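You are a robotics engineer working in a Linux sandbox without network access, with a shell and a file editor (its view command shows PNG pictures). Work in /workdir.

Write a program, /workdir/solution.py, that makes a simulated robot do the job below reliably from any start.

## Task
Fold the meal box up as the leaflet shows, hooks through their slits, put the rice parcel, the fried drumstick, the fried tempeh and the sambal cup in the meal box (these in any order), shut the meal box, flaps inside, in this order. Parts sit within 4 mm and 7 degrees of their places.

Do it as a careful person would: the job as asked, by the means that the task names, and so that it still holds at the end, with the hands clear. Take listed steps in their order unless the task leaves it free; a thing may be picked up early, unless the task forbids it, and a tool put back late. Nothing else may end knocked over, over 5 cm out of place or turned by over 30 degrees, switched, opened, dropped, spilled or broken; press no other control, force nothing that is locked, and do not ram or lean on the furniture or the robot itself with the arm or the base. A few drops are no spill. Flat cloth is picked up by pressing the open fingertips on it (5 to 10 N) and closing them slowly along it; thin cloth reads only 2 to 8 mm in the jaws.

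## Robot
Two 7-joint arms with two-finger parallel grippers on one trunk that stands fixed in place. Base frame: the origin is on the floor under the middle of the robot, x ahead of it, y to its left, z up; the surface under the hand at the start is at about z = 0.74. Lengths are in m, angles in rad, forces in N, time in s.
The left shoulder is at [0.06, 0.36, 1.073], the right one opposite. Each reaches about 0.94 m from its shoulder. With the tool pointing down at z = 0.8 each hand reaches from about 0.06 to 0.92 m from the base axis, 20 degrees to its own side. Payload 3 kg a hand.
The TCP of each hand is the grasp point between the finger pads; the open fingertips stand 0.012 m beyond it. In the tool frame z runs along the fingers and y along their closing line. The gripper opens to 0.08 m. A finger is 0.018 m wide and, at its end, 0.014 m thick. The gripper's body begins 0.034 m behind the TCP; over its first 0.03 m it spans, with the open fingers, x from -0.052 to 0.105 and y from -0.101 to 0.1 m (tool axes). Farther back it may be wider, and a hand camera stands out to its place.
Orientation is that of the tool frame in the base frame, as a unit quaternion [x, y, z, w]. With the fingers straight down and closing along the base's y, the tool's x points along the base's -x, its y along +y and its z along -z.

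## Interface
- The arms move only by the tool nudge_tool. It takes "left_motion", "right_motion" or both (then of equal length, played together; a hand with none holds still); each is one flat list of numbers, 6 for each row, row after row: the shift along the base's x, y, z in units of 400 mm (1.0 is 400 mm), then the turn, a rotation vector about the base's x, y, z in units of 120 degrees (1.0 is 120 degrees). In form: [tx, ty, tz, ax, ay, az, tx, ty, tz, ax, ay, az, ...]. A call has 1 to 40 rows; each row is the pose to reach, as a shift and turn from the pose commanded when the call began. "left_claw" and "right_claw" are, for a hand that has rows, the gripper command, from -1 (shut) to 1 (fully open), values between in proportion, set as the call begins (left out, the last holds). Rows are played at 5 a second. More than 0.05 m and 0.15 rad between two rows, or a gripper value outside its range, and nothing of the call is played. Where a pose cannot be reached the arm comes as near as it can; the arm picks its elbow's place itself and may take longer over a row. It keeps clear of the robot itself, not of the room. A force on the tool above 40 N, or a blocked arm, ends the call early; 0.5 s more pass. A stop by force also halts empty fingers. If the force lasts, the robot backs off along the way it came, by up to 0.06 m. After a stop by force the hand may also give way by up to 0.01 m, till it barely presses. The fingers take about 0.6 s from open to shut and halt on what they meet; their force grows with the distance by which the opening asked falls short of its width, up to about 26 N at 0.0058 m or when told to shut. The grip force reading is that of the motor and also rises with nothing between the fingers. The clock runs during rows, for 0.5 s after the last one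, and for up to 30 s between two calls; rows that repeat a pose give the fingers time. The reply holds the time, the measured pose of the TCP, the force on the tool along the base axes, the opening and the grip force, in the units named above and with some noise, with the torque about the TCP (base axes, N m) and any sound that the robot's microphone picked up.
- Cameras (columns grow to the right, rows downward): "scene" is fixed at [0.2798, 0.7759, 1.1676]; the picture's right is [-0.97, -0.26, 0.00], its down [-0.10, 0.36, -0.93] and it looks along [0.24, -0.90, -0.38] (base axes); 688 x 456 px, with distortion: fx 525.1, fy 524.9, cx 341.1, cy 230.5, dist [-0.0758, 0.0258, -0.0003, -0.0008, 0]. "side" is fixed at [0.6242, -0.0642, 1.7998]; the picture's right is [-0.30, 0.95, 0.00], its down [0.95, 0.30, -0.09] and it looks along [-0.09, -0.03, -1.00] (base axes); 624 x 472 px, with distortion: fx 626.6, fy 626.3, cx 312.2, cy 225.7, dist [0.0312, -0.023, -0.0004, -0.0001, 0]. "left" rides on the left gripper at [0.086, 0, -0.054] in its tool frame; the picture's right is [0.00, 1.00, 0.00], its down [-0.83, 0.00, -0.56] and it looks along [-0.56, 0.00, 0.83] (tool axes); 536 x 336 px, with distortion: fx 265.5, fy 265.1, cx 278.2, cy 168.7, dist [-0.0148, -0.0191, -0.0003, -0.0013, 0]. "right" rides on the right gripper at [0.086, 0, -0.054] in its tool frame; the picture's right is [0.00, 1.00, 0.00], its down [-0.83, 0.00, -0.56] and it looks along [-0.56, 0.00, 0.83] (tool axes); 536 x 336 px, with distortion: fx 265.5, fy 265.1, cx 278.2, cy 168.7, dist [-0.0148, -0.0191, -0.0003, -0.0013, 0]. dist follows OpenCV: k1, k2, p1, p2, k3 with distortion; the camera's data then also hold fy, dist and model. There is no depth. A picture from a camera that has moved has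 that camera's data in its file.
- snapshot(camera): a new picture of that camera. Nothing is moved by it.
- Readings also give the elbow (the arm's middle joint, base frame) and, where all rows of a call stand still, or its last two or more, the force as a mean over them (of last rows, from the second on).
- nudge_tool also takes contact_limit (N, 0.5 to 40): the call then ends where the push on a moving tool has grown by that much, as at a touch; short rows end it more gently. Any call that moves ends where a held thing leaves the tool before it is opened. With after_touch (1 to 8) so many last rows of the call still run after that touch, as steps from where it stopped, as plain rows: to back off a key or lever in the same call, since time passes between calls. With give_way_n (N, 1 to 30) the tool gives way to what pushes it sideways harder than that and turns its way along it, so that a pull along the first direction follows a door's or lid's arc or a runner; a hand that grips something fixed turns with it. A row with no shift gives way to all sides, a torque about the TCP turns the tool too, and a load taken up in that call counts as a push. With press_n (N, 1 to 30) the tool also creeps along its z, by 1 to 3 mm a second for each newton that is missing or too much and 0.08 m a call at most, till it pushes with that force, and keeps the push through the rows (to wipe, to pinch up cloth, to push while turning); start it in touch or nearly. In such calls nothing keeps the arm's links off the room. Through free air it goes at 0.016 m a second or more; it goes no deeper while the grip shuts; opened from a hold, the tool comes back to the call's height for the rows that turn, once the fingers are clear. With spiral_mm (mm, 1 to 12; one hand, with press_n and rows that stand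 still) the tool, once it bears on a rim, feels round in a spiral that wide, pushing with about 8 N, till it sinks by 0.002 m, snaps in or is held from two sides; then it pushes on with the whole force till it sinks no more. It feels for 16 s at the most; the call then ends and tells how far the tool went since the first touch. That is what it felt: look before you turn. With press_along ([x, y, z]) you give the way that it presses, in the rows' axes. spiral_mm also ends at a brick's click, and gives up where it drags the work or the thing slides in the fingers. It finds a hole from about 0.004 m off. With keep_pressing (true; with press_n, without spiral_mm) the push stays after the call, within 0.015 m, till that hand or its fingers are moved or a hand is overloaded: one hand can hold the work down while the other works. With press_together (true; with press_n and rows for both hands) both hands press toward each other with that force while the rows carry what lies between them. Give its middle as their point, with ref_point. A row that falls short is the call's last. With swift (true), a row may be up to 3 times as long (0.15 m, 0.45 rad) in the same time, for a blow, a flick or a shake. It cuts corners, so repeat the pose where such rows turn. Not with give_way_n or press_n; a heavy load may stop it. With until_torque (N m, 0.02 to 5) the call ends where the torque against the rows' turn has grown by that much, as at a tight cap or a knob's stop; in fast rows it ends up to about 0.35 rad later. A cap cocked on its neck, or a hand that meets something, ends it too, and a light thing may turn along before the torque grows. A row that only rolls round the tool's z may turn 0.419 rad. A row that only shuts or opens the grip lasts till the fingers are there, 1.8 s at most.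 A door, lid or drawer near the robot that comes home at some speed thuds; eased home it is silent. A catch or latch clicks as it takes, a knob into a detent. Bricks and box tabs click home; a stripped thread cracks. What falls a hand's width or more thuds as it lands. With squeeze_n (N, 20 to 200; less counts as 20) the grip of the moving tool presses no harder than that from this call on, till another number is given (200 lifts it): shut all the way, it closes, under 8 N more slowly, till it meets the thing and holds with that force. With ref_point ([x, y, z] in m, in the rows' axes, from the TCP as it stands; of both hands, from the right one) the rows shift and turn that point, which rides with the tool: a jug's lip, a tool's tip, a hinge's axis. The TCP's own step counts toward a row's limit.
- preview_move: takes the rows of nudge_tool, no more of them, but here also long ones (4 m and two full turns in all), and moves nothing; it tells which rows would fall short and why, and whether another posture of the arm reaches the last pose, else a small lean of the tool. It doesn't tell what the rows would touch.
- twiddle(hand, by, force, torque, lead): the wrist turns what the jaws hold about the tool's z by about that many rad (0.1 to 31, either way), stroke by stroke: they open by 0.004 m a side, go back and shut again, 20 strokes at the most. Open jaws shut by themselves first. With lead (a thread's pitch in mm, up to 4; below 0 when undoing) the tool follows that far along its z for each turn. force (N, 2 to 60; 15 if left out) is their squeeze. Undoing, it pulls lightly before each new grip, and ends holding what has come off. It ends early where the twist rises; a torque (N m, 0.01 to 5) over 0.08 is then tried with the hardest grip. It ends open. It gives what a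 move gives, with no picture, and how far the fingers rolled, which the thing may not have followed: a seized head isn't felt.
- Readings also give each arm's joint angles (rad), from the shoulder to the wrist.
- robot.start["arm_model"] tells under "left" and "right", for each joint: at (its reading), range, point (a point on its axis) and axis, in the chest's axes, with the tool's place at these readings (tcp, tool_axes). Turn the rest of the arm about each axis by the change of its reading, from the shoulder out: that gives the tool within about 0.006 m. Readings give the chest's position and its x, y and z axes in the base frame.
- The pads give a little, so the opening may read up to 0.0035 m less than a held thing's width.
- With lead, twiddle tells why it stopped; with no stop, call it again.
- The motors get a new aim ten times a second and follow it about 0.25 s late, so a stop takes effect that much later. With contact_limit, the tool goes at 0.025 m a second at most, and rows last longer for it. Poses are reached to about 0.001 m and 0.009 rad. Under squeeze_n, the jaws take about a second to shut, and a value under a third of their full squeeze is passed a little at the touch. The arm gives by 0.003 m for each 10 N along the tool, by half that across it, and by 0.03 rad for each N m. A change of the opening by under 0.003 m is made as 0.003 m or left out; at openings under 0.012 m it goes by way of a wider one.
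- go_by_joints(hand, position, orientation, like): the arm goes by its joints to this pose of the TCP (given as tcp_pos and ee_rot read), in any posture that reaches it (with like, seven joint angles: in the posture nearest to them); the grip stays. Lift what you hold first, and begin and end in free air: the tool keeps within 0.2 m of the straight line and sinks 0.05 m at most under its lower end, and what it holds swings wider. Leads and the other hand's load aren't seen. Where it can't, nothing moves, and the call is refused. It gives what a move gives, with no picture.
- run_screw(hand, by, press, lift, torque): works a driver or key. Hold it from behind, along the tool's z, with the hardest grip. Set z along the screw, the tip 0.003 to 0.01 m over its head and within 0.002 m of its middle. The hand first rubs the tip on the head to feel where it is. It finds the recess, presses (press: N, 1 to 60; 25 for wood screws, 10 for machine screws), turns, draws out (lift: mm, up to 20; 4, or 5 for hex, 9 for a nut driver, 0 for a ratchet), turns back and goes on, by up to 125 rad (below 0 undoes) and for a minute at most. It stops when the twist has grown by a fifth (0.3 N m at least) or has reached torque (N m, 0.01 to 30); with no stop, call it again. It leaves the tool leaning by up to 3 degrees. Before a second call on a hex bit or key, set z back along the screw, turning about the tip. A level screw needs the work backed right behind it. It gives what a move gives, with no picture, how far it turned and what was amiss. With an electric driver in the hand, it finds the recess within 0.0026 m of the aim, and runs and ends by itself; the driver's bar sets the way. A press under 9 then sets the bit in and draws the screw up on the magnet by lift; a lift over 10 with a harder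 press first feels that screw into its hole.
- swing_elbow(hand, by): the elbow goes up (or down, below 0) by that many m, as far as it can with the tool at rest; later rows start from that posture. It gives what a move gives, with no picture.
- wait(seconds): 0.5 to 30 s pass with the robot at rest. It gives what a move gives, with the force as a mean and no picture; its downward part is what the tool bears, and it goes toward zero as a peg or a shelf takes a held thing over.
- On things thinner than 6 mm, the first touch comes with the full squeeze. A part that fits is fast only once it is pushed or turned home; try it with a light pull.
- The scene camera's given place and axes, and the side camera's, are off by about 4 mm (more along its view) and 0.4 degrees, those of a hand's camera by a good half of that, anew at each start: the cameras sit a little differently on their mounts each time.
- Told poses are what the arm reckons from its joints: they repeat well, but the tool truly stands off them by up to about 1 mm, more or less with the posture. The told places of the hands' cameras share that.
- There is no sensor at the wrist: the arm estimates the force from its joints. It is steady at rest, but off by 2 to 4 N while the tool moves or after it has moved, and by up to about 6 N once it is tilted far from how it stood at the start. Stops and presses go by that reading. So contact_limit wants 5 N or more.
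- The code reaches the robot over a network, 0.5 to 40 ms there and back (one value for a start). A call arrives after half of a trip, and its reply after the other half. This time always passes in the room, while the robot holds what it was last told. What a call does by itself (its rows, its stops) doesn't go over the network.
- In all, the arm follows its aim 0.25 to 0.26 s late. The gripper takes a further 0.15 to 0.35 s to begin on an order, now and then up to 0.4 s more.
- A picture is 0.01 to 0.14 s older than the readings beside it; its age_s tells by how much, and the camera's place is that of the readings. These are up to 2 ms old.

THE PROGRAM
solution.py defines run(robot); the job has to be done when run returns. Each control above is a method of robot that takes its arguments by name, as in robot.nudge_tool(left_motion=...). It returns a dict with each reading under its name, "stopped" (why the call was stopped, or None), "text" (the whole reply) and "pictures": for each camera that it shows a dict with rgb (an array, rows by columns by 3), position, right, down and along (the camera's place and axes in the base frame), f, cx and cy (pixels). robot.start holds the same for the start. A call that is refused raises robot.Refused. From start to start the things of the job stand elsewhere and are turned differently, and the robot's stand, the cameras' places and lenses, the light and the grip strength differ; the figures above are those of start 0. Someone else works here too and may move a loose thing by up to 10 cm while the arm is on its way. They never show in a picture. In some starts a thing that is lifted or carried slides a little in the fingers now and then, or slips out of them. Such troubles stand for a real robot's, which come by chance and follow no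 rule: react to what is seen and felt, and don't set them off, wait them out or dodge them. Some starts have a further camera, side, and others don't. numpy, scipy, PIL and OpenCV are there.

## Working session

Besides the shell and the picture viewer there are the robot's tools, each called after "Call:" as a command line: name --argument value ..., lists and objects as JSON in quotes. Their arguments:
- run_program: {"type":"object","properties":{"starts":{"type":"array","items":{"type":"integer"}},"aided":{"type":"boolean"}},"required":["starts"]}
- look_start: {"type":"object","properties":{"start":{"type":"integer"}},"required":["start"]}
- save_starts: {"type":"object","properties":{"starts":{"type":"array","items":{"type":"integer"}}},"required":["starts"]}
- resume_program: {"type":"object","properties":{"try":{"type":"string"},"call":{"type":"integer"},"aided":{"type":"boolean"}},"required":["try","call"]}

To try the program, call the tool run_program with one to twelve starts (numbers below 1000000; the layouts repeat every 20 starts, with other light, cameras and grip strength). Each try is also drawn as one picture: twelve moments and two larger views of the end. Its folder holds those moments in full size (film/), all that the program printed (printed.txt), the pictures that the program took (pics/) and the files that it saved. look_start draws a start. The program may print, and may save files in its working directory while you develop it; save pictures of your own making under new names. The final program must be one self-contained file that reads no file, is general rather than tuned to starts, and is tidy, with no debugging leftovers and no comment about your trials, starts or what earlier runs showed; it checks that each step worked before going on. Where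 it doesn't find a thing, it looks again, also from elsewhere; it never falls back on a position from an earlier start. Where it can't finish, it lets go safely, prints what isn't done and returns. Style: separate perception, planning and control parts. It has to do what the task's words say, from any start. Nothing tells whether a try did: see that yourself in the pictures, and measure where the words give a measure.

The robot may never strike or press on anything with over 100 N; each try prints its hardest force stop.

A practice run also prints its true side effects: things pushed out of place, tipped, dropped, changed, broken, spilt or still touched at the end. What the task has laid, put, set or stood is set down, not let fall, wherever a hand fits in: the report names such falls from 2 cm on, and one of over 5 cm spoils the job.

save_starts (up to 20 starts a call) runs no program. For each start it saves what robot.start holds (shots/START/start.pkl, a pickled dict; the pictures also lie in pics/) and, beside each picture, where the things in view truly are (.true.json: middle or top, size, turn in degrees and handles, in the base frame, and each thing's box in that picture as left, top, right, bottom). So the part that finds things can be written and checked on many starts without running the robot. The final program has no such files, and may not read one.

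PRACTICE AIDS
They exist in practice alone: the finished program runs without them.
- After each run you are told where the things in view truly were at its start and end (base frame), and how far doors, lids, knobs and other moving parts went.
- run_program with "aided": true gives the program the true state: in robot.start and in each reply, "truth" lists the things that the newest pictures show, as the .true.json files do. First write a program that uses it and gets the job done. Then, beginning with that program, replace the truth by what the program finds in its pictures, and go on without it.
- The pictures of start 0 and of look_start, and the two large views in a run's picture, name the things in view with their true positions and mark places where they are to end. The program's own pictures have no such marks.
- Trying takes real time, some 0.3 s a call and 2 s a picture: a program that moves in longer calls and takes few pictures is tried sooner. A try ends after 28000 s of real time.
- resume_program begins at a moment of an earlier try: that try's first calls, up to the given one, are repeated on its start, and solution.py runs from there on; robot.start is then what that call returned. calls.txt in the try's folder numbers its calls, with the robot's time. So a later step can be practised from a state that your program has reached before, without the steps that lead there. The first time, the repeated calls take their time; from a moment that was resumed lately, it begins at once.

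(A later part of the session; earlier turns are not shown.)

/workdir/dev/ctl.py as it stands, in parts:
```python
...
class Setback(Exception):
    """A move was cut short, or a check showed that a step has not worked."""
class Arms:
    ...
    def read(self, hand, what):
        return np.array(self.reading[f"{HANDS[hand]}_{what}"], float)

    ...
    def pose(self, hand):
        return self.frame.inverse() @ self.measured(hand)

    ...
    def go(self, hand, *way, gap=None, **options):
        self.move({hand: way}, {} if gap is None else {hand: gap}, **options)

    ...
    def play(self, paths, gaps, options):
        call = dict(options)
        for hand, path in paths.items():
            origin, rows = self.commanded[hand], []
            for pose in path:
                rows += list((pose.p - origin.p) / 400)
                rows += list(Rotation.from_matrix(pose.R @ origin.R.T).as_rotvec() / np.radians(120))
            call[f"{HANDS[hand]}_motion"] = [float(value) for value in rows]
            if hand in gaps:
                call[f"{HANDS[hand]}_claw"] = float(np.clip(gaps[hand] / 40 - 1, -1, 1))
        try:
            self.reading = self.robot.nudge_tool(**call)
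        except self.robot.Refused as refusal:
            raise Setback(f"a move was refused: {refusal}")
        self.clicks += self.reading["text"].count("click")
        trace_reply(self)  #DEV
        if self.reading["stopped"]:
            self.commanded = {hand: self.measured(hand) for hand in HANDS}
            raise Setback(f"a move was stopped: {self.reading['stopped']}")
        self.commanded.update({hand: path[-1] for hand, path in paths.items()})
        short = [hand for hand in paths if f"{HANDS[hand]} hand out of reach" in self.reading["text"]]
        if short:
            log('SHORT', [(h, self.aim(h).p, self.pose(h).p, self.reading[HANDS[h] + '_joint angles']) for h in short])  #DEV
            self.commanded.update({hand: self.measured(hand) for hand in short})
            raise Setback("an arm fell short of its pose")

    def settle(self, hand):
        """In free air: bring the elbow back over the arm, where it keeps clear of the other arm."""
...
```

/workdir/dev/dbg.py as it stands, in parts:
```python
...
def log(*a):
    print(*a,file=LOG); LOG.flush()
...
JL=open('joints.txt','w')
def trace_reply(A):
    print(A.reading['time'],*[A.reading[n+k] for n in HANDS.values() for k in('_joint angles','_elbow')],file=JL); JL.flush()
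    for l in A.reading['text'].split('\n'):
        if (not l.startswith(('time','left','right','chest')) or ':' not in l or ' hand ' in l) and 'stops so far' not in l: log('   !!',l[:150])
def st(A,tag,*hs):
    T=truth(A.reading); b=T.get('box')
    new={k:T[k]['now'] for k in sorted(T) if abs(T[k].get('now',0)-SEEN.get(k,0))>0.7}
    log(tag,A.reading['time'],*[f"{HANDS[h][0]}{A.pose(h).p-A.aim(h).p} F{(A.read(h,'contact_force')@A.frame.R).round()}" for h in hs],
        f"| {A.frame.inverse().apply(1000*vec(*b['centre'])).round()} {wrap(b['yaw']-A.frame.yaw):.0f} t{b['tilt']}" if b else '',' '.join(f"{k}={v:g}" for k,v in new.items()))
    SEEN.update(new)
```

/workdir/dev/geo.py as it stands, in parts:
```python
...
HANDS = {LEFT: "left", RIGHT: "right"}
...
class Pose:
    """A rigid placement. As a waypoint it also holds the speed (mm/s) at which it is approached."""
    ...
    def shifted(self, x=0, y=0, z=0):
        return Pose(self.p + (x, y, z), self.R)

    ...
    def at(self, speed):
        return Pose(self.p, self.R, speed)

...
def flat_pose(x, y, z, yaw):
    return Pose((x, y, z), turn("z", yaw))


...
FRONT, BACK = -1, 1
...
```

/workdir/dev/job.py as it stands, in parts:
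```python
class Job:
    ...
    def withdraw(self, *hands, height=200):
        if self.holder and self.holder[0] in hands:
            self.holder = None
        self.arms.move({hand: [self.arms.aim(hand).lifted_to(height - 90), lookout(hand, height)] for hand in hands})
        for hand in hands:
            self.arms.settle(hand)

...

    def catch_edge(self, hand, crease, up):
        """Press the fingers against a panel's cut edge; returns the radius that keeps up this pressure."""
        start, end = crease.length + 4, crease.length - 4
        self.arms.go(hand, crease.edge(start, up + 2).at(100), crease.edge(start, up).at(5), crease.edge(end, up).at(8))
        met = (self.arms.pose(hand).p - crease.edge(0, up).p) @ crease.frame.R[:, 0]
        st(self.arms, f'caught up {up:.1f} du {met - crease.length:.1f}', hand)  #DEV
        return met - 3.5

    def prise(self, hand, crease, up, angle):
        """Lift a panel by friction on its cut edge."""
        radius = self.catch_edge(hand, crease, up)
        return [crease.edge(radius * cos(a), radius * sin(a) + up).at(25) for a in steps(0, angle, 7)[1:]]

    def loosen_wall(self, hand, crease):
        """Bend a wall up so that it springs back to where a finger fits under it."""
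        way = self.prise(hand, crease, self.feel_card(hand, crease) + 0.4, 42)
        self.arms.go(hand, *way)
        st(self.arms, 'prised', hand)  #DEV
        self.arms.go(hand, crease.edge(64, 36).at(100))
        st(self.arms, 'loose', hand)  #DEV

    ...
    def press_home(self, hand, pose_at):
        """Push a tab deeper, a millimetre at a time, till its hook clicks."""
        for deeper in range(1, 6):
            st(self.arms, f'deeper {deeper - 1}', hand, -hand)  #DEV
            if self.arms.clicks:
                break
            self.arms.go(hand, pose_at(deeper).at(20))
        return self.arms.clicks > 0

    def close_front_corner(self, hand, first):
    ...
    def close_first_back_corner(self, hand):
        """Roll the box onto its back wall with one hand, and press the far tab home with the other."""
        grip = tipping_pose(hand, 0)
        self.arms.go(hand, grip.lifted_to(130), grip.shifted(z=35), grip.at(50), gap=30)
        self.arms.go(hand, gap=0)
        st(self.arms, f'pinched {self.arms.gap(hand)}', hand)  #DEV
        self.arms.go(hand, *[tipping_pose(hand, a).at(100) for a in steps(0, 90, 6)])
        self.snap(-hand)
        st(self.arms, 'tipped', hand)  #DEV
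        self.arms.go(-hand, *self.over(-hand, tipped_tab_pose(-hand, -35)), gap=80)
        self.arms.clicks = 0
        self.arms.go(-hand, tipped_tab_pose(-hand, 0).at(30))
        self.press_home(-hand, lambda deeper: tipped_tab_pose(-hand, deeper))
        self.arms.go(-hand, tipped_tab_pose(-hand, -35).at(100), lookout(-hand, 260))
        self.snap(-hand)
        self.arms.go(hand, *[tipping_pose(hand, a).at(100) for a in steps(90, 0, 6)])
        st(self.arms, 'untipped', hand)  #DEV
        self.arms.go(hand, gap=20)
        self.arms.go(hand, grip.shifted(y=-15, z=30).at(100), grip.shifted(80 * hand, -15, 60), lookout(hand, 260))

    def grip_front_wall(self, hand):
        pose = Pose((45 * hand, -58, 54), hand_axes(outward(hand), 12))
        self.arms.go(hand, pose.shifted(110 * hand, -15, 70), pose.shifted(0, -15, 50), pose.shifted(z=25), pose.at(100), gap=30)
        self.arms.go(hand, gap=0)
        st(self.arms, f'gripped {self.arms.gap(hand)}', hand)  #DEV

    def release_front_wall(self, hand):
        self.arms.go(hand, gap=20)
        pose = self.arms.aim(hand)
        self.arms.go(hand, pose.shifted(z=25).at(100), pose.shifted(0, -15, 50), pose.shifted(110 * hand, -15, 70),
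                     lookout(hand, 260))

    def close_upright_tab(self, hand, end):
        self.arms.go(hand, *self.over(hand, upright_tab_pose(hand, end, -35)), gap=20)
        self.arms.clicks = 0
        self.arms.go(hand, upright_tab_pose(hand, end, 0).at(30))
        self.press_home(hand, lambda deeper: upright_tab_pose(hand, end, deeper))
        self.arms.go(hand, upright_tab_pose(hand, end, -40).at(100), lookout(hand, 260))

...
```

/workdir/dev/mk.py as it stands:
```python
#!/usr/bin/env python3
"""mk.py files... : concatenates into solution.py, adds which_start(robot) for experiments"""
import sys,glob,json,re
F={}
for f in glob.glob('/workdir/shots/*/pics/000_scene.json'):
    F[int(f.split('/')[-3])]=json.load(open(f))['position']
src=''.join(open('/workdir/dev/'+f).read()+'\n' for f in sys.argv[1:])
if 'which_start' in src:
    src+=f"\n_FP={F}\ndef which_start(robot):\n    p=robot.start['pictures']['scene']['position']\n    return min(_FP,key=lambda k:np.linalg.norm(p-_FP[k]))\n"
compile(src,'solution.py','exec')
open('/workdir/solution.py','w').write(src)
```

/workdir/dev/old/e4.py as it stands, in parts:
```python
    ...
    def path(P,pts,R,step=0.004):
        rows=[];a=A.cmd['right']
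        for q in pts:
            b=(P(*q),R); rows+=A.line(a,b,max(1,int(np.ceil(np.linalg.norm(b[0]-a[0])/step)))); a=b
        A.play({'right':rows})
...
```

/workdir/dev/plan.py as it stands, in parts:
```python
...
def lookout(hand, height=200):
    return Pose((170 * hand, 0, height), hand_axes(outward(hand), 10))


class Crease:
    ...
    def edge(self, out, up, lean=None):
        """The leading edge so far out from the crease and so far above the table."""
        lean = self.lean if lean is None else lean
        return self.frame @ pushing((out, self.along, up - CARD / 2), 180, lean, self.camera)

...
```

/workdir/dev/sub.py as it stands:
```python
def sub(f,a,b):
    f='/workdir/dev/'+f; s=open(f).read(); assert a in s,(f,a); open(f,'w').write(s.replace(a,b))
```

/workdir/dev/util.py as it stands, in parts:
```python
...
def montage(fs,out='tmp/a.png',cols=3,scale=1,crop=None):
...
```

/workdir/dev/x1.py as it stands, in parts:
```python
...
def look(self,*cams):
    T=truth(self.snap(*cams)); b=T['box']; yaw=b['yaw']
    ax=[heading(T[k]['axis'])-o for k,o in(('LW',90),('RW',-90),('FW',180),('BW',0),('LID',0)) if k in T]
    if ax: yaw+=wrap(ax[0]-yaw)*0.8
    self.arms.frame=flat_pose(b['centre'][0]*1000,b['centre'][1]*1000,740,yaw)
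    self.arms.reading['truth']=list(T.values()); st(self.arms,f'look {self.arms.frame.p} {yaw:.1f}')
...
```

```bash
cd /workdir && dev/L 1; cat runs/019_start0/log.txt; cat runs/022_start0/calls.txt | tail -60; ls runs/022_start0/pics
```

```text
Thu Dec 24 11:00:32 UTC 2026
== /workdir/runs/022_start0
[([-1.946, -0.372, 2.656, 2.538, 0.583, 0.314, -1.401], [0.1631, 0.2039, 1.3409]), ([0.522, 0.518, 0.112, 2.37, -0.01, 0.216, -0.939], [0.2529, -0.239, 1.307])]
settled [-1.76, -0.05, 2.13, 2.44, 0.33, 0.65, -1.48] -> [-0.428, 0.019, 0.794, 2.449, 0.264, 0.632, -1.422] 180.4 l[0.5 0.3 0. ] F[-0. -0. -0.] r[ 0.2 -0.2  8.8] F[-2.  3. 20.] | [ 1. -1.  1.] 1 t0 BLH=88.5 BLT=62 BRT=38.3 LID=0.8 LW=91.3 LWG=35 RW=91
look [512.   0. 740.] 89.5 180.4 | [0. 0. 1.] 0 t0 FLH=87.7
[([-0.428, 0.019, 0.794, 2.449, 0.264, 0.632, -1.422], [0.1418, 0.333, 1.388]), ([0.522, 0.518, 0.112, 2.37, -0.01, 0.216, -0.937], [0.2529, -0.239, 1.307])]
tab 184.0 l[-0.2  0.8  0. ] F[ 2. -0.  1.] | [0. 0. 1.] 0 t0 BRH=88 BRT=124 RWG=33.5
[([0.131, 0.431, 0.419, 2.48, -0.574, 0.314, -0.51], [0.2542, 0.3012, 1.3291]), ([0.52, 0.518, 0.112, 2.37, -0.01, 0.216, -0.937], [0.2529, -0.239, 1.307])]
settled [-0.36, 0.02, 0.73, 2.44, 0.26, 0.65, -1.42] -> [-0.361, 0.019, 0.728, 2.445, 0.257, 0.641, -1.419] 187.7 l[-0.2  0.6  0.5] F[ 1. -1. -1.] r[ 0.3 -0.3  8.8] F[-2.  3. 20.] | [0. 0. 1.] 0 t0 
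look [512.   0. 740.] 89.5 187.7 | [0. 0. 1.] 0 t0 
[([-0.361, 0.019, 0.728, 2.445, 0.257, 0.641, -1.419], [0.142, 0.3321, 1.3879]), ([0.52, 0.518, 0.112, 2.37, -0.01, 0.216, -0.935], [0.2529, -0.239, 1.307])]
tuck met 194.2 l[0.3 2.  0.2] F[3. 7. 1.] | [0. 0. 1.] 0 t0 
top 198.3 l[ 1.2  1.2 -0.4] F[ 2.  4. -1.] | [-3. -7.  1.] -2 t0 TF=51.5
off 199.4 l[-0.2 -0.  -0.2] F[ 2. -0. -2.] | [-3. -6.  1.] -2 t0 LID=0.1 TF=22.5
['stopped', 'text', 'left hand would fall short', 'truth', 'pictures'] left hand would fall short: row 3, 4, 5, 6, 7, 8, 9, 10, 11 (row 3: the arm would meet the other arm; short by 0.004 m and 0.0 rad; no clear posture reaches the last pose from here; it does with the tool turned by [-0.524, 0.0, 0.07] rad about the base axes)
settled [-0.34, 0.02, 0.71, 2.44, 0.26, 0.64, -1.42] -> [-0.342, 0.019, 0.709, 2.445, 0.258, 0.637, -1.415] 205.1 l[-0.5 -0.   0.1] F[-0.  1. -0.] r[ 0.4 -2.9  9. ] F[-2. -5. 17.] | [-2. -5.  1.] -2 t0 
look [517.  -2. 740.] 88.2 205.1 | [0. 0. 1.] -0 t0 
[([-0.342, 0.019, 0.709, 2.445, 0.258, 0.637, -1.415], [0.143, 0.3321, 1.3881]), ([0.517, 0.522, 0.113, 2.365, -0.009, 0.216, -0.939], [0.2541, -0.2389, 1.3058])]
caught up 1.1 du -2.1 213.4 l[ 0.6 -1.9  1. ] F[ 0. -4. -0.] | [-0.  1.  1.] 1 t0 FRH=87.6
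prised 216.3 l[-0.2  0.   0.9] F[-0. -1. -2.] | [1. 2. 1.] 1 t0 FW=3.4
loose 217.2 l[-0.4  0.4  0. ] F[ 1. -1. -2.] | [1. 2. 1.] 1 t0 
raised 220.5 l[ 0.8  0.2 -0.2] F[ 1. -2. -1.] | [1. 2. 1.] 1 t0 
deeper 0 223.0 l[-0.   0.6  0.5] F[ 1. -1. -1.] r[ 1.1 -1.3  8.6] F[-1. -1. 19.] | [1. 2. 1.] 1 t0 
deeper 1 223.8 l[-0.3  0.3  0.3] F[ 1.  0. -1.] r[ 1.1 -1.3  8.7] F[-1. -1. 18.] | [1. 2. 1.] 1 t0 
deeper 2 224.5 l[-0.3  0.4  0.3] F[ 2. -1. -2.] r[ 1.1 -1.3  8.7] F[-1. -1. 18.] | [1. 2. 1.] 1 t0 
deeper 3 225.2 l[-0.4  0.2 -0.5] F[ 1. -0. -2.] r[ 1.1 -1.3  8.7] F[-1. -1. 18.] | [1. 2. 1.] 1 t0 RW=93.3
deeper 4 226.0 l[-0.1  0.2 -0.1] F[-0.  0.  0.] r[ 1.1 -1.3  8.7] F[-1. -1. 18.] | [1. 2. 1.] 1 t0 RW=95
released 227.9 l[-0.4 -0.4  0.2] F[-0. -0. -1.] | [1. 2. 1.] 1 t0 RW=91.2
look [515.  -1. 740.] 88.9 232.2 | [0. 0. 1.] 0 t0 
[([-0.279, 0.045, 0.642, 2.419, 0.237, 0.635, -1.429], [0.151, 0.3349, 1.3859]), ([0.517, 0.52, 0.115, 2.367, -0.012, 0.216, -0.939], [0.2541, -0.2389, 1.3058])]
hold 238.2 l[-0.5 -0.6  9.2] F[ 5.  7. 22.] | [-1. -0.  1.] 0 t0 BRT=60.7
look [515.  -2. 740.] 88.9 238.2 | [0. 0. 1.] 0 t0 
deeper 0 245.3 r[0.3 2.  0.3] F[1. 0. 0.] l[-0.8 -1.1  9.2] F[ 3.  3. 22.] | [0. 0. 1.] 0 t0 
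deeper 1 246.0 r[-0.8  2.   0.2] F[1. 0. 0.] l[-0.8 -1.1  9.2] F[ 3.  3. 22.] | [0. 0. 1.] 0 t0 
deeper 2 246.7 r[-0.4  1.7  0. ] F[1. 1. 0.] l[-0.8 -1.1  9.2] F[ 3.  3. 21.] | [0. 0. 1.] 0 t0 
deeper 3 247.4 r[-0.5  2.3  0.3] F[ 1.  0. -0.] l[-0.8 -1.1  9.2] F[ 3.  3. 22.] | [0. 0. 1.] 0 t0 LW=92.8
deeper 4 248.2 r[ 0.   2.1 -0.1] F[0. 1. 0.] l[-0.8 -1.1  9.2] F[ 3.  4. 22.] | [0. 0. 1.] 0 t0 LW=95.2
released 250.0 r[-0.3  2.   0.3] F[ 1. -0. -2.] | [0. 0. 1.] 0 t0 LW=91.4
settled [-0.32, 0.04, 0.68, 2.43, 0.24, 0.64, -1.41] -> [-0.318, 0.035, 0.684, 2.429, 0.236, 0.641, -1.41] 255.6 l[0.2 0.2 0.2] F[ 0. -0. -1.] r[-0.2  1.7  0. ] F[ 1.  1. -1.] | [0. 0. 1.] 0 t0 
look [515.  -2. 740.] 88.9 255.6 | [0. 0. 1.] 0 t0 
pinched 1.2 261.9 l[ 0.2  0.5 -0.3] F[ 0.  0. -0.] | [0. 0. 1.] 0 t0 RW=90.1
tipped 267.4 l[ 0.3 -0.1  1. ] F[-1. -1.  1.] | [ 1. 55. 60.] 1 t90 BW=88.9 RW=88.7
deeper 0 271.5 r[-3.  -2.8  2.7] F[-10.   2.   2.] l[ 4.4 -0.6  0.3] F[ 8. -1. -0.] | [11. 53. 60.] 3 t89 BLT=68.4 BRT=57.5 RW=95.2
deeper 1 272.2 r[-3.4 -2.3  2.7] F[-10.   2.   3.] l[ 4.3 -0.6  0.3] F[ 8. -1. -0.] | [12. 53. 60.] 2 t89 
deeper 2 272.9 r[-3.7 -2.7  3.1] F[-11.   3.   3.] l[ 4.4 -0.6  0.3] F[ 8. -0.  0.] | [12. 53. 60.] 3 t89 BLT=70 RW=96.1
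deeper 3 273.6 r[-3.1 -2.9  3.6] F[-10.   3.   3.] l[ 4.6 -0.6  0.3] F[ 8. -1. -0.] | [13. 53. 60.] 3 t89 BLT=70.8 RW=97.2
deeper 4 274.4 r[-4.2 -2.5  3.6] F[-11.   3.   4.] l[ 4.5 -0.6  0.3] F[ 8. -0. -0.] | [13. 53. 60.] 3 t89 
untipped 281.1 l[ 0.4 -0.1  1.7] F[1. 1. 2.] | [0. 0. 1.] 0 t0 BW=42.7 FW=4.4 RW=90
look [515.  -1. 740.] 88.9 287.7 | [0. 0. 1.] 0 t0 BLT=61.9
[([2.189, 0.283, -1.861, 2.356, 0.569, 0.899, -1.635], [0.0869, 0.261, 1.3829]), ([0.291, -0.108, 0.061, 2.412, 0.246, 0.785, -1.365], [0.104, -0.3409, 1.396])]
gripped 0.0 291.4 r[-0.6  0.2 -0.3] F[ 1.  0. -0.] | [0. 0. 1.] 0 t0 FLT=1.3
look [515.  -1. 740.] 88.9 291.4 | [0. 0. 1.] 0 t0 
deeper 0 295.3 l[ 0.5 -0.1  0. ] F[ 2.  1. -0.] r[-0.3  0.  -0.1] F[ 1.  1. -2.] | [-8.  1.  1.] 0 t0 BRH=94.6 BRT=62.8
deeper 1 296.0 l[ 0.7 -0.3  0.2] F[ 2.  0. -0.] r[-0.3  0.  -0.2] F[ 1.  1. -2.] | [-8.  1.  1.] 0 t0 BRT=63.9
deeper 2 296.7 l[ 0.5 -0.2  0.1] F[ 2.  0. -1.] r[-0.3 -0.1 -0.2] F[ 1.  1. -2.] | [-9.  1.  1.] 0 t0 BRH=92.3 BRT=62.3
deeper 3 297.4 l[ 0.2 -0.2  0.2] F[ 1.  0. -1.] r[-0.3 -0.1 -0.2] F[ 1.  1. -2.] | [-9.  1.  1.] 0 t0 BRH=93.4 BRT=63.1
deeper 4 298.2 l[0.  0.4 0.2] F[ 2.  0. -1.] r[-0.2  0.  -0.2] F[ 1.  1. -2.] | [-10.   1.   1.] 1 t0 
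look [513. -11. 740.] 89.5 301.0 | [0. 0. 1.] 0 t0 
   !! left hand out of reach, approached as far as the arm can: row 15 (row 15: the arm would meet the other arm; short by 0.036 m and 0.0 rad)
SHORT [(1, array([ 55. , 141.5, 162.2]), array([124.3,  10. , 249.2]), [2.044, 0.635, -1.63, 2.264, 0.744, 1.061, -0.03])]
look [578. -67. 740.] 86.0 1.1 | [0. 0. 1.] 0 t0 
look [578. -67. 740.] 86.0 4.4 | [0. 0. 1.] 0 t0 
press 9.8 r[ 0.7 -0.4  8.4] F[-3.  6. 17.] | [ 1. -1.  1.] 0 t0 
dragged 12.9 r[ 0.3 -4.5  8.5] F[-3. -5. 13.] | [57. 69.  1.] 3 t0 LW=0.9
look [512.  -5. 740.] 89.3 16.6 | [0. 0. 1.] -0 t0 
press 21.8 r[ 1.  -0.6  8.5] F[-4.  7. 18.] | [1. 0. 1.] -0 t0 
dragged 22.7 r[-0.1 -3.9  8.4] F[-3. -2. 15.] | [5. 3. 1.] 1 t0 
look [508.   0. 740.] 89.5 26.6 | [0. 0. 1.] 0 t0 
hold 30.4 r[ 0.2 -0.3  9. ] F[-3.  8. 23.] | [0. 0. 1.] 0 t0 
look [508.   0. 740.] 89.5 30.4 | [0. 0. 1.] 0 t0 
caught up 1.1 du -1.4 37.1 l[2.6 0.3 0.7] F[ 6. -1.  1.] | [ 0. -1.  1.] 0 t0 
prised 40.0 l[ 2.3 -0.3  2.3] F[ 8. -0.  4.] | [ 0. -1.  1.] 0 t0 RW=41.1
loose 41.0 l[0.1 1.  0.2] F[-1.  1. -0.] | [ 0. -1.  1.] 0 t0 RW=15
top 45.7 l[-0.1  0.6  0.1] F[ 0. -1.  2.] | [ 0. -1.  1.] 0 t0 RW=168.6
off 48.8 l[ 0.3  0.1 -0.2] F[-0. -1. -1.] | [ 0. -1.  1.] 0 t0 RW=91.2
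look [509.   0. 740.] 89.5 50.1 | [0. 0. 1.] 0 t0 
hold 56.3 l[-0.6  0.   9. ] F[ 5.  6. 23.] | [-1. -0.  1.] -1 t0 
look [509.  -1. 740.] 89.3 56.3 | [0. 0. 1.] -0 t0 
caught up 0.7 du -1.0 62.5 r[-3.  -0.3  0. ] F[-5.  1.  0.] | [0. 0. 1.] -0 t0 LW=-0
prised 65.4 r[-2.8 -0.3  1.8] F[-7.  1.  4.] | [0. 0. 1.] 1 t0 LW=41.6
loose 66.3 r[0.2 1.2 0. ] F[ 2.  2. -1.] | [0. 0. 1.] 1 t0 LW=15.4
top 70.6 r[-0.2  0.3  0.4] F[ 2.  2. -0.] | [0. 0. 1.] 1 t0 LW=167.7
off 73.6 r[-1.   0.8  0.5] F[ 1.  1. -1.] | [0. 0. 1.] 1 t0 LW=91.4
look [509.  -1. 740.] 89.5 75.7 | [0. 0. 1.] 0 t0 
hold 79.7 l[-0.4 -0.7  9.2] F[ 4.  7. 23.] | [0. 0. 1.] 0 t0 
look [509.  -1. 740.] 89.5 79.7 | [0. 0. 1.] 0 t0 
caught up 0.6 du -0.5 85.5 r[-3.5 -0.2  0. ] F[-4. -2. -1.] | [ 0. -1.  1.] 0 t0 
hook 89.2 r[-0.4  0.2  0.9] F[2. 0. 0.] | [ 0. -1.  1.] 0 t0 FLH=172
off 90.1 r[-0.6  0.3  0. ] F[-0.  1. -1.] | [ 0. -1.  1.] 0 t0 FLH=88.9
caught up 0.4 du -0.5 95.6 r[-3.5  0.6  0.4] F[-9.  3.  2.] | [ 0. -1.  1.] 0 t0 
hook 99.3 r[ 0.1 -0.2  1.2] F[2. 3. 2.] | [ 0. -1.  1.] -1 t0 BLH=172
off 100.3 r[-0.3  0.   0.2] F[-0.  1. -0.] | [ 0. -1.  1.] -1 t0 BLH=89.5
look [510.  -1. 740.] 89.3 101.8 | [0. 0. 1.] -0 t0 
hold 105.2 l[-0.   0.3  9.1] F[ 6.  5. 24.] | [1. 0. 1.] 1 t0 
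look [510.   0. 740.] 89.5 105.2 | [0. 0. 1.] 0 t0 
('wing', -1) met 109.5 r[-2.1 -0.1  0.3] F[-7.  0.  4.] | [-1. -0.  1.] -1 t0 BLH=88.4
top 113.6 r[-0.2 -0.1  0.4] F[-1.  2.  0.] | [-1.  1.  1.] -1 t0 LWG=74.7
off 114.5 r[ 0.2 -0.2  0.5] F[ 1. -0. -1.] | [-1.  1.  1.] -1 t0 LWG=35
caught up 0.4 du 0.2 118.2 r[-4.2 -0.1  0.2] F[-10.  -1.  -0.] | [-1. -0.  1.] -1 t0 BLH=154.2
tab 121.9 r[-0.5  0.3 -0.1] F[-0.  1. -0.] | [-1. -0.  1.] -1 t0 BLH=88.5 BLT=125.6
off 123.6 r[-0.5  0.4  0.4] F[ 1.  0. -1.] | [-1. -0.  1.] -1 t0 BLT=62.1
look [510.  -1. 740.] 88.9 125.1 | [0. 0. 1.] 0 t0 
hold 131.2 r[ 0.4 -0.6  8.8] F[-3.  8. 20.] | [0. 0. 1.] 0 t0 FLH=87.7
look [510.  -1. 740.] 89.3 131.2 | [0. 0. 1.] -0 t0 
caught up 0.8 du -0.7 137.5 l[ 3.3 -0.4  1. ] F[ 6. -1. -0.] | [ 1. -1.  1.] -0 t0 
hook 141.3 l[-0.2  0.1  1.3] F[ 1. -0. -0.] | [ 0. -1.  1.] -0 t0 FRH=172
off 142.2 l[-0.1  0.1  0.5] F[ 1.  0. -1.] | [ 0. -1.  1.] -0 t0 FRH=88.7
caught up 0.7 du -0.9 147.7 l[3.1 0.1 0.1] F[10.  1.  2.] | [ 0. -1.  1.] -0 t0 
hook 151.4 l[-0.2 -0.   1.2] F[1. 1. 2.] | [ 0. -1.  1.] -0 t0 BRH=172
off 152.3 l[-0.2  0.   0.9] F[ 1. -0. -2.] | [ 0. -1.  1.] -0 t0 BRH=88.9
look [512.  -1. 740.] 89.3 154.0 | [0. 0. 1.] -0 t0 
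hold 157.6 r[-0.2 -0.6  8.8] F[-3.  7. 21.] | [-0.  1.  1.] -0 t0 
look [511.  -1. 740.] 89.3 157.6 | [0. 0. 1.] -0 t0 
('wing', 1) met 161.9 l[1.4 0.  0.4] F[7. 1. 0.] | [ 0. -1.  1.] -0 t0 BRH=87.9
top 166.0 l[-0.1  0.6  0.9] F[3. 0. 0.] | [ 1. -1.  1.] 1 t0 RWG=72.2
off 167.0 l[-0.5  0.2  0.3] F[-1.  0.  0.] | [ 1. -1.  1.] 1 t0 LID=0.9 RWG=33.5
caught up 0.7 du -0.8 170.7 l[3.2 0.4 0.4] F[ 8. -0.  1.] | [ 1. -1.  1.] 1 t0 BRH=118.8
SHORT [(1, array([82.7, 88. , 37.8]), array([107.7,  88.3,  52. ]), [-1.944, -0.372, 2.656, 2.538, 0.581, 0.314, -1.401])]
116 211.3 s nudge_tool
117 213.4 s nudge_tool
118 216.3 s nudge_tool
119 217.2 s nudge_tool
120 220.5 s nudge_tool
121 223.0 s nudge_tool
122 223.8 s nudge_tool
123 224.5 s nudge_tool
124 225.2 s nudge_tool
125 226.0 s nudge_tool
126 226.8 s nudge_tool
127 227.9 s nudge_tool
128 232.2 s nudge_tool
129 232.2 s snapshot
130 234.1 s nudge_tool
131 238.2 s nudge_tool
132 238.3 s snapshot
133 242.8 s nudge_tool
134 245.3 s nudge_tool
135 246.0 s nudge_tool
136 246.7 s nudge_tool
137 247.4 s nudge_tool
138 248.2 s nudge_tool
139 248.9 s nudge_tool
140 250.0 s nudge_tool
141 254.4 s nudge_tool
142 255.6 s go_by_joints
143 255.6 s snapshot
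144 255.7 s snapshot
145 260.8 s nudge_tool
146 261.9 s nudge_tool
147 267.4 s nudge_tool
148 267.5 s snapshot
149 269.8 s nudge_tool
150 271.5 s nudge_tool
151 272.2 s nudge_tool
152 272.9 s nudge_tool
153 273.6 s nudge_tool
154 274.4 s nudge_tool
155 275.1 s nudge_tool
156 277.3 s nudge_tool
157 277.3 s snapshot
158 281.1 s nudge_tool
159 282.8 s nudge_tool
160 287.7 s nudge_tool
161 287.8 s snapshot
162 287.8 s snapshot
163 290.3 s nudge_tool
164 291.4 s nudge_tool
165 291.4 s snapshot
166 293.6 s nudge_tool
167 295.3 s nudge_tool
168 296.0 s nudge_tool
169 296.7 s nudge_tool
170 297.4 s nudge_tool
171 298.2 s nudge_tool
172 298.9 s nudge_tool
173 301.0 s nudge_tool
174 301.0 s snapshot
175 304.5 s nudge_tool
124_left.json
124_left.png
129_left.json
129_left.png
141_left.json
141_left.png
159_left.json
159_left.png
163_right.json
163_right.png
175_left.json
175_left.png
176_right.json
176_right.png
180_right.json
180_right.png
190_right.json
190_right.png
195_right.json
195_right.png
196_left.json
196_left.png
199_left.json
199_left.png
208_left.json
208_left.png
```

View /workdir/start0/pics/000_scene.png

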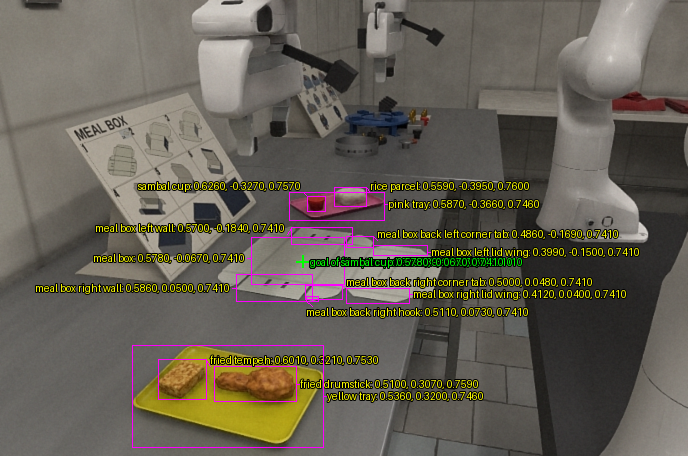

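```bash
cd /workdir && sed -n 92,118p runs/022_start0/calls.txt; cat dev/sub.py
```

```text
92 170.7 s nudge_tool
93 173.6 s nudge_tool
94 174.6 s wait
95 175.3 s nudge_tool
96 176.8 s nudge_tool
97 180.4 s go_by_joints
98 180.4 s snapshot
99 184.0 s nudge_tool
100 184.9 s nudge_tool
101 186.4 s nudge_tool
102 187.7 s go_by_joints
103 187.7 s snapshot
104 190.2 s nudge_tool
105 192.5 s nudge_tool
106 194.2 s nudge_tool
107 198.3 s nudge_tool
108 199.4 s nudge_tool
109 199.5 s preview_move
110 201.3 s nudge_tool
111 203.8 s nudge_tool
112 205.1 s go_by_joints
113 205.1 s snapshot
114 208.0 s nudge_tool
115 210.3 s nudge_tool
116 211.3 s nudge_tool
117 213.4 s nudge_tool
118 216.3 s nudge_tool
def sub(f,a,b):
    f='/workdir/dev/'+f; s=open(f).read(); assert a in s,(f,a); open(f,'w').write(s.replace(a,b))
```

```bash
cd /workdir && python3 - <<'E'
exec(open('dev/sub.py').read())
sub('job.py','''    def catch_edge(self, hand, crease, up):
        """Press the fingers against a panel's cut edge; returns the radius that keeps up this pressure."""
        start, end = crease.length + 4, crease.length - 4
        self.arms.go(hand, crease.edge(start, up + 2).at(100), crease.edge(start, up).at(5), crease.edge(end, up).at(8))
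        met = (self.arms.pose(hand).p - crease.edge(0, up).p) @ crease.frame.R[:, 0]
        st(self.arms, f'caught up {up:.1f} du {met - crease.length:.1f}', hand)  #DEV
        return met - 3.5
''','''    def catch_edge(self, hand, crease, up):
        """Press the fingers against a panel's cut edge; returns the radius that keeps up this pressure."""
        start, end, aim = crease.length + 4, crease.length - 4, up
        for _ in range(4):
            self.arms.go(hand, crease.edge(start, up + 2).at(100), crease.edge(start, up).at(5),
                         crease.edge(start - 3, aim).at(8), crease.edge(end, aim).at(8))
            offset = self.arms.pose(hand).p - crease.edge(0, up).p
            met = offset @ crease.frame.R[:, 0]
            st(self.arms, f'caught up {up:.1f} aim {aim:.1f} du {met - crease.length:.1f}', hand)  #DEV
            if offset[2] < 0.45 and met > end + 1:
                return met - 3.5
            aim -= np.clip(offset[2], 0.2, 0.8)
        raise Setback("the fingers do not catch the edge of the card")
''')
sub('job.py','''        st(self.arms, 'prised', hand)  #DEV
''','''        st(self.arms, 'prised', hand)  #DEV
        assert np.linalg.norm(self.arms.pose(hand).p - self.arms.aim(hand).p) > 1.8  #DEV
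''')
sub('job.py','''        return self.arms.clicks > 0''','''        assert self.arms.clicks  #DEV
        return self.arms.clicks > 0''')
sub('job.py','''grip.shifted(80 * hand, -15, 60), lookout(hand, 260))
''','''grip.shifted(80 * hand, -15, 60), lookout(hand, 260))
        self.arms.settle(hand)
''')
sub('dbg.py','''def trace_reply(A):
''','''SL=open('state.txt','w')
def pz(P): return (P.p.tolist(),P.R.tolist())
def restore(J):
    A=J.arms; mk=lambda t:Pose(t[0],np.array(t[1]))
    A.commanded={h:mk(t) for h,t in RESUME['cmd'].items()}; A.frame=mk(RESUME['frame'])
def trace_reply(A):
    print(repr(dict(t=A.reading['time'],cmd={h:pz(p) for h,p in A.commanded.items()},frame=pz(A.frame))),file=SL); SL.flush()
def trace_text(A):
''')
sub('ctl.py','''        trace_reply(self)  #DEV
''','''        trace_text(self)  #DEV
''')
sub('ctl.py','''        short = [hand for''','''        trace_reply(self)  #DEV
        short = [hand for''')
sub('mk.py','''src=''.join(open('/workdir/dev/'+f).read()+'\\n' for f in sys.argv[1:])''','''src=''.join(open('/workdir/dev/'+f).read()+'\\n' for f in sys.argv[1:] if '@' not in f)
for f in sys.argv[1:]:
    if '@' in f:   # run@time : restores commanded poses, prints the call to resume at
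        r,t=f.split('@'); t=float(t); d=glob.glob(f'/workdir/runs/{r}*')[0]
        S=[s for s in map(eval,open(d+'/state.txt')) if s['t']<=t+.06][-1]; src+=f'\\nRESUME={S!r}\\n'
        print('resume',d,[l for l in open(d+'/calls.txt') if l[0].isdigit() and float(l.split()[1])<=t+.06][-1])''')
E
cat > dev/x2.py <<'E'
def js(A): log([(A.reading[n+'_joint angles'],A.reading[n+'_elbow']) for n in HANDS.values()])
def run(robot):
    J=Job(robot); A=J.arms; A.frame=flat_pose(512,0,740,89.5)
    A.commanded[-1]=A.frame@A.aim(-1).shifted(-.3,.3,-8.8); A.commanded[1]=A.frame@A.aim(1).shifted(.2,-.6,-.5); J.holder=(-1,56); J.rise=.3
    def see(h): J.withdraw(h); J.look(h); js(A)
    J.close_front_corner(1,True); see(1)
    J.close_front_corner(-1,False); J.withdraw(1,-1); J.look(1,-1)
    h=1
    J.close_first_back_corner(h); J.look(-h,h); js(A)
    J.grip_front_wall(-h); J.look(h); J.close_upright_tab(h,BACK); J.look(h)
    J.release_front_wall(-h); J.look(1); J.look(-1); J.look('scene')
E
python3 dev/mk.py geo.py dbg.py plan.py ctl.py job.py x1.py x2.py
```

```text
(no output)
```

Call:
resume_program --try "022_start0" --call 103 --aided true

```text
start 0: the program ran to its end; ended at 282 s after 49 calls; force stops 0; side effects: none; picture: runs/023_start0/film.png
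truly, at the start (base frame, m): meal box middle [0.578, -0.067, 0.741], turned 86.0 degrees; rice parcel middle [0.559, -0.395, 0.76], turned 132.0 degrees; meal box inside top [0.578, -0.067, 0.741], turned 86.0 degrees; fried drumstick middle [0.51, 0.307, 0.759], turned 94.0 degrees; fried tempeh middle [0.601, 0.321, 0.753], turned 80.0 degrees; sambal cup middle [0.626, -0.327, 0.757], turned 136.0 degrees; yellow tray middle [0.536, 0.32, 0.746], turned 86.0 degrees; meal box back left hook middle [0.493, -0.196, 0.741], turned to 0.0 degrees (shut 90.0, open 0.0); meal box back right hook middle [0.511, 0.073, 0.741], turned to 0.0 degrees (shut 90.0, open 0.0); meal box back left corner tab middle [0.486, -0.169, 0.741], turned to 0.0 degrees (shut 90.0, open 0.0); meal box left lid wing middle [0.399, -0.15, 0.741], turned to 0.0 degrees (shut 90.0, open 0.0); meal box back right corner tab middle [0.5, 0.048, 0.741], turned to 0.0 degrees (shut 90.0, open 0.0); meal box left wall middle [0.57, -0.184, 0.741], turned to 0.0 degrees (shut 90.0, open 0.0); meal box right wall middle [0.586, 0.05, 0.741], turned to 0.0 degrees (shut 90.0, open 0.0); meal box right lid wing middle [0.412, 0.04, 0.741], turned to 0.0 degrees (shut 90.0, open 0.0); pink tray middle [0.587, -0.366, 0.746], turned 136.0 degrees
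truly, at the end (base frame, m): meal box middle [0.509, 0.002, 0.741], turned 90.0 degrees; rice parcel middle [0.559, -0.395, 0.76], turned 132.0 degrees; meal box inside top [0.509, 0.002, 0.741], turned 90.0 degrees; fried drumstick middle [0.51, 0.307, 0.759], turned 94.0 degrees; fried tempeh middle [0.601, 0.321, 0.753], turned 80.0 degrees; sambal cup middle [0.626, -0.327, 0.757], turned 136.0 degrees; meal box right lid wing middle [0.455, 0.096, 0.855], turned to 33.4 degrees (shut 90.0, open 0.0); meal box left lid wing middle [0.455, -0.092, 0.855], turned to 34.9 degrees (shut 90.0, open 0.0); meal box tuck flap middle [0.449, 0.002, 0.926], turned to -0.0 degrees (shut 90.0, open 0.0); meal box lid middle [0.449, 0.002, 0.856], turned to 0.3 degrees (shut 90.0, open 0.0); meal box right wall middle [0.509, 0.09, 0.77], turned to 90.8 degrees (shut 90.0, open 0.0); meal box left wall middle [0.508, -0.085, 0.77], turned to 91.2 degrees (shut 90.0, open 0.0); meal box front right corner tab middle [0.549, 0.093, 0.768], turned to 88.0 degrees (shut 90.0, open 0.0); meal box back right corner tab middle [0.469, 0.093, 0.768], turned to 88.3 degrees (shut 90.0, open 0.0); meal box back left corner tab middle [0.469, -0.088, 0.768], turned to 88.1 degrees (shut 90.0, open 0.0); meal box front left corner tab middle [0.549, -0.089, 0.768], turned to 88.2 degrees (shut 90.0, open 0.0)
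truly, parts that move: meal box back left hook turns from 90 (shut) to 0 (open) degrees: 0 at the start, 0 to 88.5 on the way, 88.4 at the end; meal box back right hook turns from 90 (shut) to 0 (open) degrees: 0 at the start, 0 to 91 on the way, 87.9 at the end; meal box back left corner tab turns from 90 (shut) to 0 (open) degrees: 0 at the start, 0 to 88.1 on the way, 88.1 at the end; meal box left lid wing turns from 90 (shut) to 0 (open) degrees: 0 at the start, 0 to 35 on the way, 34.9 at the end; meal box back right corner tab turns from 90 (shut) to 0 (open) degrees: 0 at the start, 0 to 124 on the way, 88.3 at the end; meal box left wall turns from 90 (shut) to 0 (open) degrees: 0 at the start, 0 to 91.3 on the way, 91.2 at the end; meal box right wall turns from 90 (shut) to 0 (open) degrees: 0 at the start, 0 to 91 on the way, 90.8 at the end; meal box right lid wing turns from 90 (shut) to 0 (open) degrees: 0 at the start, 0 to 33.5 on the way, 33.4 at the end
```

```bash
cd /workdir && dev/L 1
```

```text
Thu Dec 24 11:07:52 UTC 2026
== /workdir/runs/023_start0
caught up 1.1 aim 1.1 du -1.6 197.4 l[ 0.8 -2.4  1.3] F[ 0. -7.  0.] | [0. 0. 1.] 0 t0 BLH=88.5 BLT=62 FRH=87.6 FW=0.8 LW=91.2 LWG=34.9 RW=91
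caught up 1.1 aim 0.3 du -1.9 199.7 l[ 0.5 -2.1  0.6] F[ 1. -6. -1.] | [1. 1. 1.] 0 t0 
prised 202.6 l[ 0.  -1.3  1.3] F[ 1. -5.  1.] | [1. 1. 1.] 0 t0 FW=43.9
loose 203.7 l[ 0.2  1.1 -0.2] F[-0.  0. -0.] | [1. 1. 1.] 0 t0 FW=16.8
raised 207.0 l[-0.4  0.6  0.2] F[ 1. -3. -1.] | [1. 1. 1.] 0 t0 FW=87.2
   !! heard: click
deeper 0 209.6 l[ 0.6 -0.1  0.4] F[ 4. -1.  1.] r[ 1.  -0.1  9.1] F[-1.  3. 20.] | [1. 1. 1.] 0 t0 FRT=88.3 FW=88.9
released 210.7 l[-0.6  0.5 -0.3] F[-0. -0. -1.] | [1. 1. 1.] 0 t0 
look [512.   1. 740.] 90.0 215.0 | [0. 0. 1.] 0 t0 BRT=60.8
[([-0.26, 0.012, 0.63, 2.452, 0.264, 0.627, -1.421], [0.141, 0.3309, 1.388]), ([0.518, 0.52, 0.115, 2.368, -0.012, 0.216, -0.937], [0.253, -0.2389, 1.3069])]
hold 221.0 l[-0.4  0.3  9.1] F[ 5.  5. 25.] | [-1.  1.  1.] 0 t0 BRH=87.9 RWG=33.5
look [511.   0. 740.] 90.0 221.0 | [0. 0. 1.] 0 t0 
   !! heard: click
deeper 0 228.1 r[-1.1  1.3  0.6] F[-0.  2. -2.] l[-0.6 -0.1  9.1] F[ 4.  4. 25.] | [ 0. -1.  1.] 0 t0 FLH=87.6 FLT=88.4
released 229.2 r[-0.4  1.8 -0.1] F[-0.  1. -1.] | [ 0. -1.  1.] 0 t0 
settled [-0.35, 0.01, 0.72, 2.46, 0.27, 0.63, -1.41] -> [-0.346, 0.007, 0.716, 2.457, 0.267, 0.63, -1.408] 235.0 l[ 0.1  0.6 -0.1] F[ 0. -0. -1.] r[-0.2  1.2 -0.1] F[ 1.  1. -1.] | [0. 0. 1.] 0 t0 
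look [511.   0. 740.] 90.0 235.0 | [0. 0. 1.] 0 t0 
pinched 1.2 241.2 l[-0.2 -0.3  0.3] F[ 1. -0. -0.] | [-1.  0.  1.] 0 t0 
tipped 246.8 l[ 0.3 -0.7  1.3] F[-0. -2.  3.] | [ 1. 57. 59.] 0 t89 BW=89.2
   !! heard: click
deeper 0 250.8 r[-0.5  1.3 -0.1] F[-0.  3. -1.] l[ 0.5 -0.   1.3] F[-0. -1.  4.] | [ 1. 57. 59.] 0 t89 BLT=88.1
untipped 256.9 l[ 1.1 -0.3  1.8] F[2. 0. 3.] | [1. 0. 2.] 0 t1 
settled [2.32, 0.26, -1.98, 2.39, 0.54, 0.87, -1.59] -> [0.408, -0.106, -0.049, 2.409, 0.222, 0.789, -1.367] 267.7 l[ 0.1 -0.2  0.4] F[ 0.  0. -1.] r[-0.5  1.5  0.2] F[-1.  1. -2.] | [2. 0. 1.] 0 t0 
look [511.   2. 740.] 90.0 267.7 | [0. 0. 1.] 0 t0 
[([0.408, -0.106, -0.049, 2.409, 0.222, 0.789, -1.367], [0.1061, 0.344, 1.3962]), ([0.284, -0.11, 0.073, 2.414, 0.244, 0.791, -1.379], [0.103, -0.3411, 1.3961])]
gripped 0.8 271.4 r[-0.3  1.2  0.6] F[ 2.  1. -0.] | [-0.  2.  1.] 0 t0 
look [509.   2. 740.] 90.0 271.4 | [0. 0. 1.] 0 t0 
   !! heard: click
deeper 0 275.2 l[0.4 0.5 0.3] F[3. 0. 0.] r[-0.4  1.4  0.6] F[ 1.  1. -0.] | [0. 1. 1.] 0 t0 BRT=88.3
look [509.   2. 740.] 90.0 277.9 | [0. 0. 1.] 0 t0 
look [509.   2. 740.] 90.0 281.7 | [0. 0. 1.] 0 t0 
look [509.   2. 740.] 90.0 281.7 | [0. 0. 1.] 0 t0 
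look [509.   2. 740.] 90.0 281.7 | [0. 0. 1.] 0 t0 
```

```bash
cd /workdir; tail -3 runs/023_start0/calls.txt; ls runs/023_start0/pics/*.png; python3 -c "
import sys;sys.path.insert(0,'dev')
from util import *
fs=sorted(glob.glob('runs/023_start0/pics/*.png'))
montage(fs[-3:]+fs[-9:-6],cols=3)"
```

```text
150 281.7 s snapshot
151 281.7 s snapshot
152 281.8 s snapshot
runs/023_start0/pics/130_left.png
runs/023_start0/pics/146_left.png
runs/023_start0/pics/149_right.png
runs/023_start0/pics/156_left.png
runs/023_start0/pics/157_right.png
runs/023_start0/pics/162_right.png
runs/023_start0/pics/167_right.png
runs/023_start0/pics/173_right.png
runs/023_start0/pics/174_left.png
runs/023_start0/pics/177_left.png
runs/023_start0/pics/181_left.png
runs/023_start0/pics/184_left.png
runs/023_start0/pics/185_right.png
runs/023_start0/pics/186_scene.png
```

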